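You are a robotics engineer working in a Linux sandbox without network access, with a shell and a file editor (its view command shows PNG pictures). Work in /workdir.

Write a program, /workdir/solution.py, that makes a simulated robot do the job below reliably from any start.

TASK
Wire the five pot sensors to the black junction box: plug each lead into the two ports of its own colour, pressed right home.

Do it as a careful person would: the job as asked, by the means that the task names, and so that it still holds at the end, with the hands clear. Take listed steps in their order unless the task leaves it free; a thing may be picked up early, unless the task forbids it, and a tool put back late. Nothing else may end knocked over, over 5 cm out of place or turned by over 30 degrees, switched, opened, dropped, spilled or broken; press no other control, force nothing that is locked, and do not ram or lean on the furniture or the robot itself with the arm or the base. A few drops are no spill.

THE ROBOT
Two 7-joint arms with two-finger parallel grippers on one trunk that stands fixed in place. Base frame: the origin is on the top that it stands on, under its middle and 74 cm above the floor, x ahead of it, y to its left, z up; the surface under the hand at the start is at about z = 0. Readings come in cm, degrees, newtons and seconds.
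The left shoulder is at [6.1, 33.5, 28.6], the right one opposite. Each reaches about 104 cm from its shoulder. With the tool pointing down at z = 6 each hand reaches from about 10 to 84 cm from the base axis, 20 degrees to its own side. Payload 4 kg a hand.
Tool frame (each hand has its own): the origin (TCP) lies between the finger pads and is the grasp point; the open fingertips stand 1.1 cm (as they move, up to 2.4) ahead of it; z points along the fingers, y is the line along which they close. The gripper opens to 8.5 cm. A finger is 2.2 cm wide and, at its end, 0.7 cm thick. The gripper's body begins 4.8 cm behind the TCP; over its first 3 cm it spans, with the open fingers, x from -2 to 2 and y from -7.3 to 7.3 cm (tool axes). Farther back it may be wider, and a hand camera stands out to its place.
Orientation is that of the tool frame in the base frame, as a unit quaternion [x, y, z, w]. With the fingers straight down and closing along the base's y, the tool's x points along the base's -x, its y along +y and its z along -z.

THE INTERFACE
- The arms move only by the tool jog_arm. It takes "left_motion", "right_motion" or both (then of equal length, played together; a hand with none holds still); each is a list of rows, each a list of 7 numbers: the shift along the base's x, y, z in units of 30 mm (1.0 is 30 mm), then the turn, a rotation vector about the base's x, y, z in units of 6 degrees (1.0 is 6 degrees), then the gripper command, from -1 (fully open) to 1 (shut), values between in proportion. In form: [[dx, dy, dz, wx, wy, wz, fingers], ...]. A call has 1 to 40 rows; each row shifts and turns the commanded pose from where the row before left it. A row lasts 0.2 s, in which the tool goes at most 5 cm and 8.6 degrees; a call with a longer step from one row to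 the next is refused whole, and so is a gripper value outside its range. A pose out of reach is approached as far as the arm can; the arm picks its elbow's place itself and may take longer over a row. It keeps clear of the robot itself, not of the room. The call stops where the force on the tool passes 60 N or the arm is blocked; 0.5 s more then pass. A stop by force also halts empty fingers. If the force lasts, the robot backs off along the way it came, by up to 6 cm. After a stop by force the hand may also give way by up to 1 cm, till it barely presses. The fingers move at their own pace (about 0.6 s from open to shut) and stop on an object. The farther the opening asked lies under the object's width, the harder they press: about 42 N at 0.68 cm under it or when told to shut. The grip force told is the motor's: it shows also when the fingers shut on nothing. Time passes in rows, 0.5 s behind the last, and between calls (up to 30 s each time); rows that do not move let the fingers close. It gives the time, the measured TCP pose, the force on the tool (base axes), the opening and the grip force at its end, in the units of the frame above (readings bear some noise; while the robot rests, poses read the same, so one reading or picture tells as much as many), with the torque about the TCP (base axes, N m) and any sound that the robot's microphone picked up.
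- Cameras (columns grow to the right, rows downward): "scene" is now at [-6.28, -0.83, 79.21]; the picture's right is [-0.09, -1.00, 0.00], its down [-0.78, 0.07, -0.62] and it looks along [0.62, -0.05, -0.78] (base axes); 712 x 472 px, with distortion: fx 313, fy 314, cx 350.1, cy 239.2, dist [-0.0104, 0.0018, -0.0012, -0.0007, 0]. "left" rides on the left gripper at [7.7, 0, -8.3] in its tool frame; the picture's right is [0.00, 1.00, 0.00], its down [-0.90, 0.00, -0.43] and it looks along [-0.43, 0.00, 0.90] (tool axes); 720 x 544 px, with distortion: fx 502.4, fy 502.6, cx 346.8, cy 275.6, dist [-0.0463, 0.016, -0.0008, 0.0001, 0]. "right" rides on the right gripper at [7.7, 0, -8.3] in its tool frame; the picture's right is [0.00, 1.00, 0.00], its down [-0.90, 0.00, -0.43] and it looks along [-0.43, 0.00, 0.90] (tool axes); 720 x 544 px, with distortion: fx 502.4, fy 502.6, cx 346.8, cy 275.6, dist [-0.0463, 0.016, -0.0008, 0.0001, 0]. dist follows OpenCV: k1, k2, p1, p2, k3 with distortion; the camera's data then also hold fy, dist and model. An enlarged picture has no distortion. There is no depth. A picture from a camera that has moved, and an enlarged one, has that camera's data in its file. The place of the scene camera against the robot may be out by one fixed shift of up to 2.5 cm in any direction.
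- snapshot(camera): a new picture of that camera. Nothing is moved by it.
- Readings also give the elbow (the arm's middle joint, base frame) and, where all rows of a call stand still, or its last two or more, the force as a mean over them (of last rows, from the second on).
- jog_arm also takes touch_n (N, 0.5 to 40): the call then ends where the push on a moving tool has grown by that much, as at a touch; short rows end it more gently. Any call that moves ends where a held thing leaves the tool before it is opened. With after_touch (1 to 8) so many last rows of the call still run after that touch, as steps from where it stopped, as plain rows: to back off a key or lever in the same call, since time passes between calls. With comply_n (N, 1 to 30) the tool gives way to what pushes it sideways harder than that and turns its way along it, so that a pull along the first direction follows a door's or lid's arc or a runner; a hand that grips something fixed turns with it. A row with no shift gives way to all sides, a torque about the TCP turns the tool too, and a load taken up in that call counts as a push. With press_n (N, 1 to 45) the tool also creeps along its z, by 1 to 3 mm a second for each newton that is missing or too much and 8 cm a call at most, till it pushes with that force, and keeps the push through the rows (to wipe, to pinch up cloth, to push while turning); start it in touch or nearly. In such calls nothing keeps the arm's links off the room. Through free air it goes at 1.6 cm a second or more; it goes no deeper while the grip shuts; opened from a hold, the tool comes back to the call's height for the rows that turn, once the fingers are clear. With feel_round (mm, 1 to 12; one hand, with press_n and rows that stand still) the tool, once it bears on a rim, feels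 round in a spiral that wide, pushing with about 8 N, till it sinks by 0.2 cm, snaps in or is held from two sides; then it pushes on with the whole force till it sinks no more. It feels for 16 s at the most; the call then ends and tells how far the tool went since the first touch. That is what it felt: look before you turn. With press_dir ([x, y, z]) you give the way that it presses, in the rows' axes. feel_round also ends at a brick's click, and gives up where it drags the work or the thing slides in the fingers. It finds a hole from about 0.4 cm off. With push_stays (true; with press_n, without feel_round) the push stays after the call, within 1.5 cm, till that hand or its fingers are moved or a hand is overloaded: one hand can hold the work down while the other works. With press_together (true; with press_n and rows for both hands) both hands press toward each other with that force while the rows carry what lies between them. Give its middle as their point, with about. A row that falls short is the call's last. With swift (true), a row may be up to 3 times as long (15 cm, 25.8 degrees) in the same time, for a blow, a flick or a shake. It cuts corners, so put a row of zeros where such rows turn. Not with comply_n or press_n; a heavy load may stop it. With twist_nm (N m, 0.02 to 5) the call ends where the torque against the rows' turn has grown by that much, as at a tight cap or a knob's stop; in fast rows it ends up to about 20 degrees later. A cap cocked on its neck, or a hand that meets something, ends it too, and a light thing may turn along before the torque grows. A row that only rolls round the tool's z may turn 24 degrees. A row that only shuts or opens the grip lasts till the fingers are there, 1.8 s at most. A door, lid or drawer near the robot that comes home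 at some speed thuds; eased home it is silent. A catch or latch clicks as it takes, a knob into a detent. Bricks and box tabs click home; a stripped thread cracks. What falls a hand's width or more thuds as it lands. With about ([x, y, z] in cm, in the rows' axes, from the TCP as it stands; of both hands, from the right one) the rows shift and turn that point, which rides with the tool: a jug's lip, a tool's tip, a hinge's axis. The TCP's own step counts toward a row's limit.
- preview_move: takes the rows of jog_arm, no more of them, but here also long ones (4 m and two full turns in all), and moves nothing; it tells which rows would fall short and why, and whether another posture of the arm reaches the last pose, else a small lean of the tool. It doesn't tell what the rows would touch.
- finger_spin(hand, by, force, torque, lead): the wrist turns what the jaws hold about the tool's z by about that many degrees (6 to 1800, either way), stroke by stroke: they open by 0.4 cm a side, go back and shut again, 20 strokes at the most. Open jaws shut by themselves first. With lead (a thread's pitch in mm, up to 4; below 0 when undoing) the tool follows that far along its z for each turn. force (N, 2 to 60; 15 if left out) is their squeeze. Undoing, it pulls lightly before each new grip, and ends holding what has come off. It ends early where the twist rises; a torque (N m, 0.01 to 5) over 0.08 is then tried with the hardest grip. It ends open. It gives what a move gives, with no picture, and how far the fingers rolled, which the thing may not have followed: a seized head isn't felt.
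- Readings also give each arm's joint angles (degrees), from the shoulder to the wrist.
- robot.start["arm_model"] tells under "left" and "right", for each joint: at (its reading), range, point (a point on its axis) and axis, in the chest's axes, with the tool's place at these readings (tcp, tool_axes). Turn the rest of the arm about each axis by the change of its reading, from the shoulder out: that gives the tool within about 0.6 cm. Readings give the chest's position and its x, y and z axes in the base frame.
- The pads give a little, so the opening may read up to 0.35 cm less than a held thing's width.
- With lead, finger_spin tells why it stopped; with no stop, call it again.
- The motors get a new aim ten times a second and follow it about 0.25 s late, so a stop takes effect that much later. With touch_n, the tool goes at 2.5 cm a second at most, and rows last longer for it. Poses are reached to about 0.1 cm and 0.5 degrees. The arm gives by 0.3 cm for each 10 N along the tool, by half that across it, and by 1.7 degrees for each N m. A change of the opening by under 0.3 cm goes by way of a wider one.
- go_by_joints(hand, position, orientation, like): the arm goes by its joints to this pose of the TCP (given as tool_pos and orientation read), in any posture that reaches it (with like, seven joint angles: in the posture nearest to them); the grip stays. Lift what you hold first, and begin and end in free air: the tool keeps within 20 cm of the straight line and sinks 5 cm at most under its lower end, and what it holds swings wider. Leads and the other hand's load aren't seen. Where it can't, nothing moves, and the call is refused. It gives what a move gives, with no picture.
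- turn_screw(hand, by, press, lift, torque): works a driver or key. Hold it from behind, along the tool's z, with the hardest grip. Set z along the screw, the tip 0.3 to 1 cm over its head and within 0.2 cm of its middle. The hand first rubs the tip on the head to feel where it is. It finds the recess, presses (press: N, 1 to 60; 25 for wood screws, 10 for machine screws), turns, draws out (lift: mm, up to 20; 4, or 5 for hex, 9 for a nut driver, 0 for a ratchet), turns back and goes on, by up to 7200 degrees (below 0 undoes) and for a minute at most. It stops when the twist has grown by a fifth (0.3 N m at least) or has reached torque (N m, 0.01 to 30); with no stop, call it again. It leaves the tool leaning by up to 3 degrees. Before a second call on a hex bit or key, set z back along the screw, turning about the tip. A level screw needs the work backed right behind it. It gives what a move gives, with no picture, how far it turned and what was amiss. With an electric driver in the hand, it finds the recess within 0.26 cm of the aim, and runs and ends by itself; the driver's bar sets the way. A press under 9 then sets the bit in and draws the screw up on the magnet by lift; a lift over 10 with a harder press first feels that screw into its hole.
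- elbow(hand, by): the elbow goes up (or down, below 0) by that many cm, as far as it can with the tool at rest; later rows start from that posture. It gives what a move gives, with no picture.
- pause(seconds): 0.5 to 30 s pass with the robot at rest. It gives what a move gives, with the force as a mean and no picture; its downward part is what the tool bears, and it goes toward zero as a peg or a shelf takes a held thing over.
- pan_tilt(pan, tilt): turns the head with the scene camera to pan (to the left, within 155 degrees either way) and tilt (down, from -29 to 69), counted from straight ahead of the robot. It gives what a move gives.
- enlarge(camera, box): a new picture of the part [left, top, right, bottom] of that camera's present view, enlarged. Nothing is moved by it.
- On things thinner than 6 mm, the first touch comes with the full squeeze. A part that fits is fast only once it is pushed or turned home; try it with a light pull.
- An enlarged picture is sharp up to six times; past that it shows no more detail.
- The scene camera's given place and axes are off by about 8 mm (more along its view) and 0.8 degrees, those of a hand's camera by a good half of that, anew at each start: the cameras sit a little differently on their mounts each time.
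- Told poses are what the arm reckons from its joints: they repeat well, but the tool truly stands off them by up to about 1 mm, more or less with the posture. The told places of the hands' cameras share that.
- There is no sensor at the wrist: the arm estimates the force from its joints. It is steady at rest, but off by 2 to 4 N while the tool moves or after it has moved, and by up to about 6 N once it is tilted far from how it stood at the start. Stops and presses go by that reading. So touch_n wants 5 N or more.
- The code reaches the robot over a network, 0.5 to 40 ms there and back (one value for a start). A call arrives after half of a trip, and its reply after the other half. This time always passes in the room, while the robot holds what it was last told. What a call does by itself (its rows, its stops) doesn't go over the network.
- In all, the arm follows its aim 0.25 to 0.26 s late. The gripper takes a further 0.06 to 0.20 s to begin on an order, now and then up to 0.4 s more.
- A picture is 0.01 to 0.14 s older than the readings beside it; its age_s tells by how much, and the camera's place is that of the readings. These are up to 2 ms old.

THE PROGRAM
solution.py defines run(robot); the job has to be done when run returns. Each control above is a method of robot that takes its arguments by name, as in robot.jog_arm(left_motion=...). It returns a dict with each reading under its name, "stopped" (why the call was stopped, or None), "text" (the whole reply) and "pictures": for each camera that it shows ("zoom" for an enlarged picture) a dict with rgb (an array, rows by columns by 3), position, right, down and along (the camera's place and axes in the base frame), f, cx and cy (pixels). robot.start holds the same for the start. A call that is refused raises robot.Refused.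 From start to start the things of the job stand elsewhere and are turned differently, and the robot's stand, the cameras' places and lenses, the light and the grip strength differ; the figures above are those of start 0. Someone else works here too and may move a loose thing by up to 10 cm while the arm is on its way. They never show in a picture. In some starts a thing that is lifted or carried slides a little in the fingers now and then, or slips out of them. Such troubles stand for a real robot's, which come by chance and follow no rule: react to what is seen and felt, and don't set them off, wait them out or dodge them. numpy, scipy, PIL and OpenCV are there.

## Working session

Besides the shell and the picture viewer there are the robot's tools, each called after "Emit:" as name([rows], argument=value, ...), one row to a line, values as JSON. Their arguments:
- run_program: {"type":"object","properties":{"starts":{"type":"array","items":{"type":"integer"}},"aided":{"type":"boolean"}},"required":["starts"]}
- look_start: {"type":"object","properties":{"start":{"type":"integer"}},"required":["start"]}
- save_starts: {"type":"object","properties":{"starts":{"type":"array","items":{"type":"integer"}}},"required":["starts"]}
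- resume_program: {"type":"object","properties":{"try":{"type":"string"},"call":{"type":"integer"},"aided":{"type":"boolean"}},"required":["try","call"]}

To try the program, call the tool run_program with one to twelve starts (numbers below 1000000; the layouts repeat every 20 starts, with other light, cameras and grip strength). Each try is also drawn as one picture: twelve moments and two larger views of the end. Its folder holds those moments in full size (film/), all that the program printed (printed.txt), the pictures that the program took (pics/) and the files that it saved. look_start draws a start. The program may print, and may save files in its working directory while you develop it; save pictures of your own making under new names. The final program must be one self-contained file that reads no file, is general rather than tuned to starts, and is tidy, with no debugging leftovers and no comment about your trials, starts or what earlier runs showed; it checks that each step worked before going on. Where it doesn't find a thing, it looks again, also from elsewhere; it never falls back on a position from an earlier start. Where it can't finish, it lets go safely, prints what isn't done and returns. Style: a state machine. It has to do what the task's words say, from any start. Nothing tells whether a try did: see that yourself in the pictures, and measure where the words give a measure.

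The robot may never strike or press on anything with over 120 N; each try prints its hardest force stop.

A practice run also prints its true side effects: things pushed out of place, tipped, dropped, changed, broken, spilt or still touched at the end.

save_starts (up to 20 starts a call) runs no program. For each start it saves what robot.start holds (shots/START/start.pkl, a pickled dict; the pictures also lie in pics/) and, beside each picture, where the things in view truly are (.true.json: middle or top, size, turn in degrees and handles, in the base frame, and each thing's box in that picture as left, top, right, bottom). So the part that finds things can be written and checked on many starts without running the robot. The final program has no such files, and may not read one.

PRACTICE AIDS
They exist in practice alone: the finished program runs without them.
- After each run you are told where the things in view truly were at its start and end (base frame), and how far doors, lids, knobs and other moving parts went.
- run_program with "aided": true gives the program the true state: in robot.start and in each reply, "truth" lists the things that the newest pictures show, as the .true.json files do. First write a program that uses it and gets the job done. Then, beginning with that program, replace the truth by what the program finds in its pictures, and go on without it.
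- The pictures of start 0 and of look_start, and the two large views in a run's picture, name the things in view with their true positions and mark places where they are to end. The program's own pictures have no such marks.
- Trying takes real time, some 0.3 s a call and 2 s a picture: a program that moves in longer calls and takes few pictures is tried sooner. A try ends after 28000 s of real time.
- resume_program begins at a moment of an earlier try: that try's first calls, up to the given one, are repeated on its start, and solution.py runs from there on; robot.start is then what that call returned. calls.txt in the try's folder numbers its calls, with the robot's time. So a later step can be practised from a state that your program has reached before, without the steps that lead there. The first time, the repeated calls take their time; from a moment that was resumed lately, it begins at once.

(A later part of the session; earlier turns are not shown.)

```bash
cd /workdir && sed -n 1,600p solution.py
```

```text
from collections import Counter
from enum import IntEnum
from itertools import product
from typing import NamedTuple

import cv2
import numpy as np
from scipy import ndimage
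from scipy.optimize import least_squares, linear_sum_assignment
from scipy.spatial.transform import Rotation

HANDS = ("left", "right")
OTHER = {"left": "right", "right": "left"}
SIDE = {"left": 1, "right": -1}
UP = np.array([0.0, 0.0, 1.0])


# --------------------------------------------------------------------------- geometry

def unit(v):
    v = np.asarray(v, float)
    return v / np.linalg.norm(v, axis=-1, keepdims=True)


def capped(v, length):
    return v * min(1.0, length / max(np.linalg.norm(v), 1e-9))


def turn(rotvec):
    return cv2.Rodrigues(np.asarray(rotvec, float))[0]


def rotvec(matrix):
    return Rotation.from_matrix(matrix).as_rotvec()


def heading(degrees):
    a = np.radians(degrees)
    return np.array([np.cos(a), np.sin(a), 0.0])


def bearing(v):
    return float(np.degrees(np.arctan2(v[1], v[0])))


def wrapped(degrees):
    return (degrees + 180.0) % 360.0 - 180.0


def angle_between(a, b):
    return float(np.degrees(np.arccos(np.clip(unit(a) @ unit(b), -1, 1))))


def turned_onto(a, b):
    """The least turn that takes the direction a to b."""
    return turn(np.cross(a, b) / np.sinc(angle_between(a, b) / 180))


def slant(azimuth, tilt):
    """Tool axes: fingers `tilt` degrees off the vertical toward `azimuth`, camera underneath."""
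    h, t = heading(azimuth), np.radians(tilt)
    z = h * np.sin(t) - UP * np.cos(t)
    x = -h * np.cos(t) - UP * np.sin(t)
    return np.column_stack([x, np.cross(z, x), z])


def blend(a, b, s):
    """The pose a share s of the way from pose a to pose b; a pose is (position, axes)."""
    return a[0] + s * (b[0] - a[0]), turn(s * rotvec(b[1] @ a[1].T)) @ a[1]


def crossing(starts, ends):
    """The point nearest to the lines through these pairs of points."""
    across = [np.eye(3) - np.outer(d, d) for d in unit(np.subtract(ends, starts))]
    return np.linalg.solve(sum(across), sum(a @ start for a, start in zip(across, starts)))


# --------------------------------------------------------------------------- arm model

class Kinematics:
    """One arm's joints: where they put the tool, and which postures reach a pose."""

    def __init__(self, start, hand):
        model = start["arm_model"][hand]
        chest = np.array(start["chest position"])
        self.zero = np.radians(model["at"])
        self.low, self.high = np.radians(model["range"]).T
        self.points = np.array(model["point"]) + chest
        self.axes = unit(model["axis"])
        self.tcp = np.array(model["tcp"]) + chest
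        self.tool = Rotation.from_matrix(np.array(model["tool_axes"]).T).as_matrix()

    def chain(self, q):
        """Tool position, tool axes, joint points and joint axes at the angles q."""
        R, t, points, axes = np.eye(3), np.zeros(3), [], []
        for point, axis, angle in zip(self.points, self.axes, q - self.zero):
            points.append(R @ point + t)
            axes.append(R @ axis)
            R = R @ turn(axis * angle)
            t = points[-1] - R @ point
        return R @ self.tcp + t, R @ self.tool, np.array(points), np.array(axes)

    def _error(self, q, pose):
        p, R, points, axes = self.chain(q)
        error = np.r_[(pose[0] - p) / 100, cv2.Rodrigues(pose[1] @ R.T)[0].ravel()]
        return error, np.vstack([np.cross(axes, p - points).T / 100, axes.T]), points, axes

    def step_to(self, q, pose):
        """The posture after the least joint motion to a nearby pose, as jog_arm moves."""
        for _ in range(6):
            error, J, _, _ = self._error(q, pose)
            if np.linalg.norm(error) < 1e-3:
                return q
            q = q + J.T @ np.linalg.solve(J @ J.T + 1e-5 * np.eye(6), error)
        return None

    def margin(self, q):
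        """Degrees left to the nearest joint limit."""
        return float(np.degrees(np.minimum(q - self.low, self.high - q).min()))

    def untwisting(self, q):
        """Postures a small step apart that bring the third joint to zero, and so the elbow up, with the tool at rest."""
        pose = self.chain(q)[:2]
        for _ in range(80):
            step = np.linalg.svd(self._error(q, pose)[1])[2][-1]
            q = self.step_to(q - 0.06 * np.sign(step[2] * q[2]) * step, pose) if abs(q[2]) > 0.05 else None
            if q is None:
                return
            yield q

    def posture(self, pose, swivel=0.0):
        """Joint angles for a pose with the elbow up, or swung to the left by `swivel` degrees."""
        shoulder = self.points[1]
        upper, fore = np.linalg.norm(self.points[3] - shoulder), np.linalg.norm(self.points[5] - self.points[3])
        wrist = pose[0] - pose[1][:, 2] * np.linalg.norm(self.tcp - self.points[5])
        span = np.linalg.norm(wrist - shoulder)
        if not abs(upper - fore) + 5 < span < upper + fore - 0.5:
            return None
        line = (wrist - shoulder) / span
        along = (upper ** 2 - fore ** 2 + span ** 2) / (2 * span)
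        out = turn(-line * np.radians(swivel)) @ unit(UP - line * line[2])
        elbow = shoulder + along * line + np.sqrt(upper ** 2 - along ** 2) * out
        side = np.cross(line, out)
        q = np.radians([0.0, 30.0, 0.0, 90.0, 0.0, 60.0, 0.0])
        q[0] = np.radians(bearing(line)) * np.sign(self.axes[0][2])
        _, R, _, axes = self.chain(q)
        q[6] += rotvec(pose[1] @ R.T) @ axes[6]
        for _ in range(60):
            error, J, points, axes = self._error(q, pose)
            error = np.r_[error, side @ (elbow - points[3]) / 100 if swivel else -q[2]]
            if np.linalg.norm(error) < 1e-4:
                q = (q + np.pi) % (2 * np.pi) - np.pi
                return q if self.margin(q) > 0 else None
            upper_arm = np.cross(axes[:3], points[3] - points[:3]) @ side / 100 if swivel else [0, 0, 1]
            J = np.vstack([J, np.r_[upper_arm, np.zeros(4)]])
            dq = np.linalg.solve(J.T @ J + 1e-5 * np.eye(7), J.T @ error)
            q = q + dq * min(1.0, 0.4 / np.abs(dq).max())
        return None


# --------------------------------------------------------------------------- moving

def grip_for(width):
    return float(np.clip(1 - 2 * width / 8.5, -1, 1))


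class Rig:
    """The robot with its latest readings."""

    def __init__(self, robot):
        self.robot = robot
        self.reading = robot.start
        self.arm = {h: Kinematics(robot.start, h) for h in HANDS}
        self.grip = {h: 1.0 if robot.start[h + "_finger_force"] > 5 else grip_for(self.width(h)) for h in HANDS}

    def call(self, control, **arguments):
        reply = getattr(self.robot, control)(**arguments)
        if "left_tool_pos" in reply:
            self.reading = reply
        return reply

    def pose(self, hand):
        return (np.array(self.reading[hand + "_tool_pos"], float),
                Rotation.from_quat(self.reading[hand + "_orientation"]).as_matrix())

    def joints(self, hand):
        return np.radians(self.reading[hand + "_joint angles"])

    def width(self, hand):
        return self.reading[hand + "_width"]

    def _sampled(self, ways, speed, spin):
        """Each hand's way through its poses, cut into rows of equal number that start and end gently."""
        legs = {}
        for hand, poses in ways.items():
            poses = [self.pose(hand)] + list(poses)
            lengths = [max(np.linalg.norm(b[0] - a[0]) / speed,
                           np.degrees(np.linalg.norm(rotvec(b[1] @ a[1].T))) / spin, 1e-6)
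                       for a, b in zip(poses, poses[1:])]
            legs[hand] = poses, lengths
        count = max(len(lengths) for _, lengths in legs.values())
        seconds = np.max([np.pad(lengths, (0, count - len(lengths))) for _, lengths in legs.values()], axis=0)
        marks = np.r_[0, np.cumsum(seconds)]
        rows = int(np.ceil(marks[-1] / 0.2 * 1.3))
        pace = np.minimum(1, np.minimum(np.arange(rows) + 0.5, rows - 0.5 - np.arange(rows)) / max(0.22 * rows, 0.5))
        places = np.interp(np.cumsum(pace) / pace.sum() * marks[-1], marks, np.arange(count + 1))
        sampled = {}
        for hand, (poses, _) in legs.items():
            poses = poses + [poses[-1]] * (count + 2 - len(poses))
            sampled[hand] = [poses[0]] + [blend(poses[int(s)], poses[int(s) + 1], s % 1) for s in places]
        return sampled

    def move(self, ways, speed=22.0, spin=40.0, **options):
        """Take each hand through its poses; returns why it was stopped, or None."""
        rows = {}
        for hand, poses in self._sampled(ways, speed, spin).items():
            rows[hand] = [[*map(float, (b[0] - a[0]) / 3), *map(float, np.degrees(rotvec(b[1] @ a[1].T)) / 6),
                           self.grip[hand]] for a, b in zip(poses, poses[1:])]
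        for first in range(0, len(next(iter(rows.values()))), 40):
            reply = self.call("jog_arm", **{h + "_motion": r[first:first + 40] for h, r in rows.items()}, **options)
            if reply["stopped"]:
                return reply["stopped"]
        return None

    def stay(self, hand, rows=1, **options):
        return self.call("jog_arm", **{hand + "_motion": [[0.0] * 6 + [self.grip[hand]]] * rows}, **options)

    def set_fingers(self, hand, width):
        if self.grip[hand] != grip_for(width):
            self.grip[hand] = grip_for(width)
            self.stay(hand)

    def set_both_fingers(self, width):
        self.grip = {hand: grip_for(width) for hand in HANDS}
        self.call("jog_arm", **{hand + "_motion": [[0.0] * 6 + [self.grip[hand]]] for hand in HANDS})

    def go_by_joints(self, hand, pose, q):
        return self.call("go_by_joints", hand=hand, position=[float(v) for v in pose[0]],
                         orientation=[float(v) for v in Rotation.from_matrix(pose[1]).as_quat()],
                         like=[float(v) for v in np.degrees(q)])["stopped"]


# --------------------------------------------------------------------------- pictures

class View:
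    """A picture with its camera. `mount` is how far the camera truly sits off its told place."""

    def __init__(self, picture, camera, mount):
        self.picture, self.camera, self.mount = picture, camera, mount
        self.rgb = picture["rgb"]
        told = np.column_stack([picture[k] for k in ("right", "down", "along")])
        self.position = picture["position"] + told @ mount[:3]
        self.axes = told @ turn(mount[3:])
        self.focal = np.array([picture["f"], picture.get("fy", picture["f"])], float)
        self.centre = np.array([picture["cx"], picture["cy"]], float)
        self.size = np.array(self.rgb.shape[1::-1])

    def mounted(self, mount):
        return View(self.picture, self.camera, mount)

    def project(self, points):
        local = (points - self.position) @ self.axes
        depth = np.maximum(local[..., 2], 1e-3)
        x, y = np.clip(local[..., 0] / depth, -4, 4), np.clip(local[..., 1] / depth, -4, 4)
        if self.picture.get("dist") is not None:
            k1, k2, p1, p2, k3 = self.picture["dist"]
            r2 = np.minimum(x * x + y * y, 2.5)
            gain = 1 + r2 * (k1 + r2 * (k2 + r2 * k3))
            x, y = (x * gain + 2 * p1 * x * y + p2 * (r2 + 2 * x * x),
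                    y * gain + 2 * p2 * x * y + p1 * (r2 + 2 * y * y))
        return np.stack([x, y], -1) * self.focal + self.centre

    def on_level(self, pixel, z):
        """The point at height z that shows at a pixel; None above the horizon."""
        aim = np.array(pixel, float)
        for _ in range(3):
            ray = self.axes @ np.r_[(aim - self.centre) / self.focal, 1]
            aim += pixel - self.project(self.position + ray)
        return self.position + ray * (z - self.position[2]) / ray[2] if ray[2] < -0.1 else None

    def shows(self, points, border=1):
        pixels = self.project(points)
        return np.all((pixels >= border) & (pixels <= self.size - 1 - border), axis=-1)

    def scale(self, point):
        """Pixels to a centimetre at that point."""
        return self.focal[0] / max((point - self.position) @ self.axes[:, 2], 1.0)

    def sample(self, points, layer=None):
        """The picture's colours, or a layer's values, where the points appear."""
        return pick_out(self.rgb.astype(np.float32) if layer is None else layer, self.project(points))


def pick_out(layer, pixels):
    flat = pixels.reshape(-1, 2).astype(np.float32)
    rows = np.pad(flat, ((0, -len(flat) % 512), (0, 0))).reshape(-1, 512, 2)
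    values = cv2.remap(layer, rows, None, cv2.INTER_LINEAR, borderMode=cv2.BORDER_REPLICATE)
    return values.reshape(-1, *layer.shape[2:])[:len(flat)].reshape(pixels.shape[:-1] + layer.shape[2:])


def level_grid(low, high, step, z):
    """Points of a level plane, rows along x and columns along y."""
    x, y = np.meshgrid(np.arange(low[0], high[0], step), np.arange(low[1], high[1], step), indexing="ij")
    return np.stack([x, y, np.full_like(x, z)], -1)


def ring(count):
    a = np.arange(count) * 2 * np.pi / count
    return np.stack([np.cos(a), np.sin(a), np.zeros(count)], -1)


def tint(rgb):
    """Colour without brightness: the three channels' logarithms less their mean."""
    logs = np.log(np.asarray(rgb, np.float32) + 8)
    return logs - logs.mean(-1, keepdims=True)


# --------------------------------------------------------------------------- the sensor board

PORTS = np.array([[-1.87, 6.49 * k, 4.0] for k in range(-2, 3)] + [[7.04, 4.66 * k, 3.8] for k in range(-2, 3)])
DISC_RADIUS = 1.385


class Board:
    """The board's place; its x runs from the pots to the junction box. Ports 0-4 are sensors', 5-9 the box's."""

    def __init__(self, x, y, yaw):
        self.origin, self.yaw = np.array([x, y, 0.0]), yaw
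        self.axes = turn(UP * np.radians(yaw))
        self.ports = self.origin + PORTS @ self.axes.T

    def distance(self, points, height=5.5):
        """How far points are from the box that holds the board up to that height."""
        local = (points - self.origin) @ self.axes
        return np.linalg.norm(np.maximum(np.abs(local) - [11, 16.5, height], 0), axis=-1)


class PortMap:
    """How much each place at the ports' height looks like a bright disc on a dark ground. With `layers`,
    one for each port, the disc must also have that port's colour."""
    STEP, BORDER = 0.25, 80

    def __init__(self, view, layers=None):
        self.grid = level_grid((15, -45), (85, 55), self.STEP, 3.9)
        shown = view.shows(self.grid).astype(np.float32)
        radius = np.hypot(*np.mgrid[-9:10, -9:10]) * self.STEP
        disc, ground = (radius > 0.5) & (radius < 1.15), (radius > 1.6) & (radius < 2.05)
        spots = cv2.filter2D(np.log(view.sample(self.grid).max(-1) + 8), -1, disc / disc.sum() - ground / ground.sum())
        spots *= cv2.erode(shown, (radius < 2.05).astype(np.uint8))
        shares = [cv2.filter2D(view.sample(self.grid, layer), -1, disc / disc.sum()) for layer in layers or []]
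        self.maps = [np.pad(np.clip(spots, -0.3, 0.6) * share, self.BORDER) for share in shares or [1] * len(PORTS)]

    def _cells(self, points):
        return np.rint(points[:, :2] / self.STEP).astype(int) + self.BORDER

    def match(self, board):
        return np.mean([spots[i, j] for spots, (i, j) in zip(self.maps, self._cells(board.ports - self.grid[0, 0]))])

    def best(self, near=None):
        """The board's place that matches best, if need be near a given one, and the strength of the match."""
        rows, columns = self.grid.shape[:2]
        allowed = 1 if near is None else np.linalg.norm((self.grid - near.origin)[..., :2], axis=-1) < 2.5
        best = (near, 0.0)
        for yaw in np.arange(-90, 90, 1.5) if near is None else near.yaw + np.arange(-4.5, 5, 1.5):
            cells = self._cells(Board(0, 0, yaw).ports)
            match = allowed * sum(spots[i:i + rows, j:j + columns] for spots, (i, j) in zip(self.maps, cells)) / len(PORTS)
            if match.max() >= best[1]:
                best = (Board(*self.grid.reshape(-1, 3)[match.argmax(), :2], yaw), float(match.max()))
        return best


def disc_centre(view, guess, slack, least=0.7):
    """The middle of the coloured disc within `slack` of a guess; None unless the `least` share of its rim shows."""
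    spokes = ring(48)
    if not view.shows(guess + 1.5 * spokes).all():
        return None
    bright = view.rgb.max(2).astype(np.float32)
    for reach in (slack, 0.3):
        radii = np.arange(max(DISC_RADIUS - reach - 0.1, 0.3), DISC_RADIUS + reach + 0.1, 0.02)
        profile = view.sample(guess + spokes[:, None] * radii[:, None], bright)
        fall = profile[:, :-6] - profile[:, 6:]
        near = np.abs(np.arange(fall.shape[1]) - fall.argmax(1)[:, None]) < 8
        weight = np.maximum(fall - 0.5 * fall.max(1, keepdims=True), 0) * near + 1e-9
        rim = spokes[:, :2] * (weight @ radii[3:-3] / weight.sum(1))[:, None]
        fit = least_squares(lambda c: np.linalg.norm(rim - c[:2], axis=1) - c[2], [0, 0, DISC_RADIUS],
                            loss="cauchy", f_scale=0.04)
        guess = guess + [fit.x[0], fit.x[1], 0]
    on_rim = (np.abs(fit.fun) < 0.07) & (fall.max(1) > 4)
    return guess if on_rim.mean() > least and abs(fit.x[2] - DISC_RADIUS) < 0.12 else None


def table_edge(view, side):
    """The y at which the wooden top ends on that side, and how clearly it shows."""
    grid = level_grid((15, 36), (68, 95), 0.25, 0.0) * [1, side, 1]
    colour = tint(view.sample(grid))
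    warmth, shown = colour[..., 0] - colour[..., 2], view.shows(grid)
    fall = np.clip(warmth[:, :-8] - warmth[:, 8:], -0.5, 0.5) * (shown[:, :-8] & shown[:, 8:])
    fall = np.convolve(fall.mean(0), np.ones(8) / 8, "same")
    return grid[0, 4 + fall.argmax(), 1], fall.max()


# --------------------------------------------------------------------------- plugs in pictures

TINTS = {"red": (0.90, -0.40, -0.50), "yellow": (0.82, 0.70, -1.52), "green": (-0.47, 0.74, -0.27),
         "blue": (-0.76, -0.10, 0.86), "white": (0.0, 0.0, 0.0)}
WOOD_TINT = np.float32([0.24, 0.04, -0.28])
BODY_RADIUS, BOOT_RADIUS, BODY_END, PIN_END, CABLE_WIDTH = 0.73, 0.45, 1.3, 2.3, 0.4
PLAIN_LAG = 0.4


class Plug(NamedTuple):
    """The middle of a plug's body, and the direction in which its pin points."""
    centre: np.ndarray
    axis: np.ndarray

    @property
    def tip(self):
        return self.centre + PIN_END * self.axis

    def carried(self, pose):
        return Plug(pose[0] + pose[1] @ self.centre, pose[1] @ self.axis)

    def seen_from(self, pose):
        return Plug(pose[1].T @ (self.centre - pose[0]), pose[1].T @ self.axis)


class Seat(IntEnum):
    """How a picture shows a plug in its port. Where two pictures differ, the lower value counts."""
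    HOME, PROUD, OUT, HIDDEN = range(4)


def ramp(values, low, high):
    return np.clip((values - low) / (high - low), 0, 1).astype(np.float32)


class Sight:
    """A view sorted into what has one lead's colour and what is as black as a plug's boot."""

    def __init__(self, view, colour, white):
        self.view, self.colour, self.white = view, colour, white
        self.rgb = cv2.GaussianBlur(view.rgb.astype(np.float32), (0, 0), 0.7)
        hue, bright = tint(self.rgb) - white, self.rgb.max(2)
        level = np.percentile(bright[::8, ::8], 70)
        self.black = 1 - ramp(bright / level, 0.3, 0.55)
        self.wood = 1 - ramp(np.linalg.norm(hue - WOOD_TINT, axis=2), 0.14, 0.22)
        if colour == "white":
            self.coloured = (1 - ramp(np.linalg.norm(hue, axis=2), 0.10, 0.26)) * ramp(bright / level, 0.4, 0.8)
        else:
            strength = np.linalg.norm(TINTS[colour])
            along = hue @ unit(TINTS[colour])
            across = np.sqrt(np.maximum((hue ** 2).sum(2) - along ** 2, 0))
            if colour == "green":  # light off the table turns it olive
                across = np.maximum(across - 0.4, 0)
            self.coloured = ramp((along - 1.5 * across) / strength ** 2, 0.16, 0.36)

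    def add_dull(self):
        """A plug that stands is lit by the table, which dulls its colour, but it stays unlike the wood round it."""
        small = cv2.resize(self.view.rgb, None, fx=0.25, fy=0.25, interpolation=cv2.INTER_AREA)
        ground = cv2.resize(cv2.medianBlur(small, 61), tuple(self.view.size)).astype(np.float32)
        rgb = cv2.GaussianBlur(self.rgb, (0, 0), 1.2)
        hue, wood = tint(rgb) - self.white, tint(ground) - self.white
        if self.colour == "white":
            shade = np.minimum(np.abs(np.log((rgb.max(2) + 1) / (ground.max(2) + 1))), 0.3)
            dull = ramp((wood - hue) @ unit(WOOD_TINT) + 0.12 * shade, 0.04, 0.08) * (1 - self.black)
        else:
            aim = unit(TINTS[self.colour])
            dull = ramp(hue @ aim - np.maximum(wood @ aim, 0), 0.15, 0.28) * (hue @ aim > 0.7 * np.linalg.norm(hue, axis=2))
            self.black *= 1 - dull
        self.coloured = np.maximum(self.coloured, dull)

    def likeness(self, centres, axes):
        """How much the picture looks like a plug at each of these places: about 1 where it is one."""
        side = unit(np.cross(axes, centres - self.view.position))

        def mean(layer, along, across):
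            s, w = np.array([(s, w) for s in along for w in across]).T[:, :, None]
            return self.view.sample(centres[:, None] + s * axes[:, None] + w * side[:, None], layer).mean(1)

        return (0.7 * mean(self.coloured, (-1.05, -0.5, 0, 0.5, 1.05), (-0.5, 0, 0.5))
                - 0.3 * mean(self.coloured, (-1, 0, 1), (-1.05, 1.05))
                - 0.2 * mean(self.coloured, (1.85, -1.9), (-0.55, 0.55))
                + 0.3 * mean(self.black, (-1.75, -2.0), (-0.1, 0.1))
                + 0.1 * mean(self.coloured, (-2.7, -3.0), (0,)))

    def blobs(self, z):
        """Points at height z behind those patches of the colour that are thick enough and lie amid wood."""
        depth = cv2.distanceTransform((self.coloured > 0.5).astype(np.uint8), cv2.DIST_L2, 5)
        rows, columns = np.nonzero((depth > 2) & (depth >= ndimage.maximum_filter(depth, 9)))
        order = np.argsort(-depth[rows, columns])[:400]
        points = []
        for row, column in zip(rows[order], columns[order]):
            point = self.view.on_level(np.array([column, row]), z)
            if (point is not None and 0.33 < depth[row, column] / self.view.scale(point) < 1.6
                    and all(np.linalg.norm(point - other) > 1.0 for other in points)
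                    and self.view.sample(point + 2.6 * ring(24), self.wood).mean() > 0.4):
                points.append(point)
        return points

    def best_near(self, point, axes, offsets):
        centres = np.repeat(point + offsets, len(axes), axis=0)
        axes = np.tile(axes, (len(offsets), 1))
        likeness = self.likeness(centres, axes)
        return float(likeness.max()), Plug(centres[likeness.argmax()], axes[likeness.argmax()])

    def plugs(self, z, axes, wanted, least=0.8):
        """Plugs with their middles at height z and their pins along one of the axes, the likeliest first."""
        offsets = level_grid((-0.75, -0.75), (0.8, 0.8), 0.25, 0).reshape(-1, 3)
        found = [self.best_near(point, axes, offsets) for point in self.blobs(z) if wanted(point)]
        plugs = []
        for likeness, plug in sorted(found, key=lambda option: -option[0]):
            if (likeness > least and self.view.shows(plug.centre + np.outer([-2.6, 2.6], plug.axis)).all()
                    and all(np.linalg.norm(plug.centre - other.centre) > 1.3 for other in plugs)):
                plugs.append(plug)
        return plugs

    def lying(self, wanted):
        fits = [fit_plug(self, plug, lying_flat) for plug in self.plugs(0.7, ring(36), wanted)]
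        return [plug for plug, share in fits if share > 0.45][:2]

    def standing(self, spot):
        """The likeliest plug that points down with its middle near the spot, or None."""
        self.add_dull()
        axes = unit(level_grid((-0.75, -0.75), (0.8, 0.8), 0.15, -1).reshape(-1, 3))
        for plug in self.plugs(spot[2], axes, lambda point: np.linalg.norm(point - spot) < 12, 0.65)[:1]:
            return fit_plug(self, plug, lambda p: [(p.centre[2] - spot[2]) / 0.05, *p.axis[:2] / 0.3])[0]
        return None

    def lag(self, plug):
        """How far behind that place along its axis a plug shows, by the foot of its black boot; None if that is hidden."""
        side = unit(np.cross(plug.axis, plug.centre - self.view.position))
        lags = np.arange(-1.6, 2.5, 0.02)
        foot = plug.centre - np.outer(BODY_END + lags, plug.axis) + BOOT_RADIUS * np.cross(plug.axis, side)
        strip = foot[:, None] + np.outer((-0.12, 0, 0.12), side)
        bright = np.log(self.view.sample(strip, self.rgb).max(-1) + 8).mean(1)
        coloured = self.view.sample(strip, self.coloured).mean(1)
        places = np.arange(45, len(lags) - 50)
        step = np.array([bright[i - 8:i].mean() - (bright[i + 1:i + 9].mean() + bright[i + 1:i + 25].mean()) / 2
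                         for i in places])
        body = np.array([coloured[i - 45:i - 2].mean() for i in places])
        best = np.argmax(step * body)
        lag, boot = float(lags[places[best]]), bright[places[best]:][3:49]
        cut_short = lag > 0.2 and boot.max() > boot[:12].mean() + step[best] / 2
        return lag if step[best] > 0.4 and body[best] > 0.5 and not cut_short else None

    def seat(self, port):
        """How the plug sits in that port, and its lag. The port's black socket shows bare if the plug is out,
        and as a gap under its foot if it stands proud."""
        share = lambda points: self.view.sample(points, self.coloured).mean()
        socket, disc, middle = port + 0.48 * ring(24), port + 0.95 * ring(24), port + 1.8 * UP + 0.4 * ring(24)
        dark, light = (np.median(self.view.sample(points).max(-1)) for points in (socket, disc))
        bare = dark < 0.45 * light and share(socket) < 0.5 and share(disc) > 0.8
        if bare and share(middle) < 0.3:
            return Seat.OUT, 0.0
        radii, azimuth = np.arange(-0.1, 1.2, 0.02), bearing(self.view.position - port)
        spokes = port + radii[:, None, None] * [heading(azimuth + angle) for angle in range(-30, 31, 10)]
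        bright, foot = self.view.sample(spokes, self.rgb).max(-1), spokes[(radii > 0.3) & (radii < 0.9)]
        above, before = np.median(bright[radii < 0.1], 0), np.median(bright[radii > 0.85], 0)
        gaps = bright[(radii > 0.15) & (radii < 0.62)].min(0) < 0.14 * np.clip(above, 0.3 * before, before)
        shown = share(foot) > 0.3 and not bare
        if self.colour == "white":
            self.coloured = 1 - self.black
        lag = self.lag(Plug(port + BODY_END * UP, -UP))
        if gaps.sum() >= 3 or (bare if lag is None else lag > PLAIN_LAG):
            return Seat.PROUD, lag or 0.0
        return Seat.HOME if shown and share(foot) > 0.7 else Seat.HIDDEN, 0.0

    def crowding(self, plug, along, across):
        """How much of the table is covered on both sides of a lying plug, within these two ranges."""
        side = np.cross(plug.axis, UP)
        patch = [plug.centre + s * plug.axis + sign * w * side
                 for s in np.linspace(*along, 13) for w in np.linspace(*across, 9) for sign in (-1, 1)]
        return float(2 * self.view.sample(np.array(patch), np.clip(1 - self.wood - self.black, 0, 1)).mean())

    def clutter(self, plug):
        """How much else lies where the fingers come down beside a lying plug, or across the plug itself."""
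        back = plug.centre + np.outer(np.linspace(-1.1, 1.1, 13), plug.axis) + 0.5 * UP
        return self.crowding(plug, (-1.2, 1.2), (1.1, 2.3)) + 1 - float(self.view.sample(back, self.coloured).mean())

    def free_length(self, plug):
        """How far a lying plug's cable runs before anything lies across it."""
        parts = cv2.connectedComponents((self.coloured > 0.5).astype(np.uint8))[1]
        stub = plug.centre - 3.0 * plug.axis - 0.3 * UP + 0.4 * ring(16)
        columns, rows = np.clip(self.view.project(stub), 0, self.view.size - 1).astype(int).T
        found = parts[rows, columns]
        if not found.any():
            return 0.0
        area = np.sum(parts == np.bincount(found[found > 0]).argmax()) / self.view.scale(plug.centre) ** 2
        return float(area / CABLE_WIDTH)

    def edges(self, plug, reach):
        """Points of the plug's outline, the outline's normals in the picture, and where the edge shows."""
        points, outward, on_boot = outline(plug, self.view.position)
        pixels = self.view.project(points)
        normals = unit(self.view.project(points + 0.05 * outward) - pixels)
        scale = self.view.scale(plug.centre)
        steps = np.linspace(-1, 1, 61) * (reach + 0.12) * scale
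        where = pixels[:, None] + steps[:, None] * normals[:, None]
        profile = np.where(on_boot[:, None], pick_out(self.black, where), pick_out(self.coloured, where))
        width = max(int(round(0.12 * scale / (steps[1] - steps[0]))), 2)
        fall = ndimage.correlate1d(profile, np.r_[np.ones(width), 0, -np.ones(width)] / width, mode="nearest")
```

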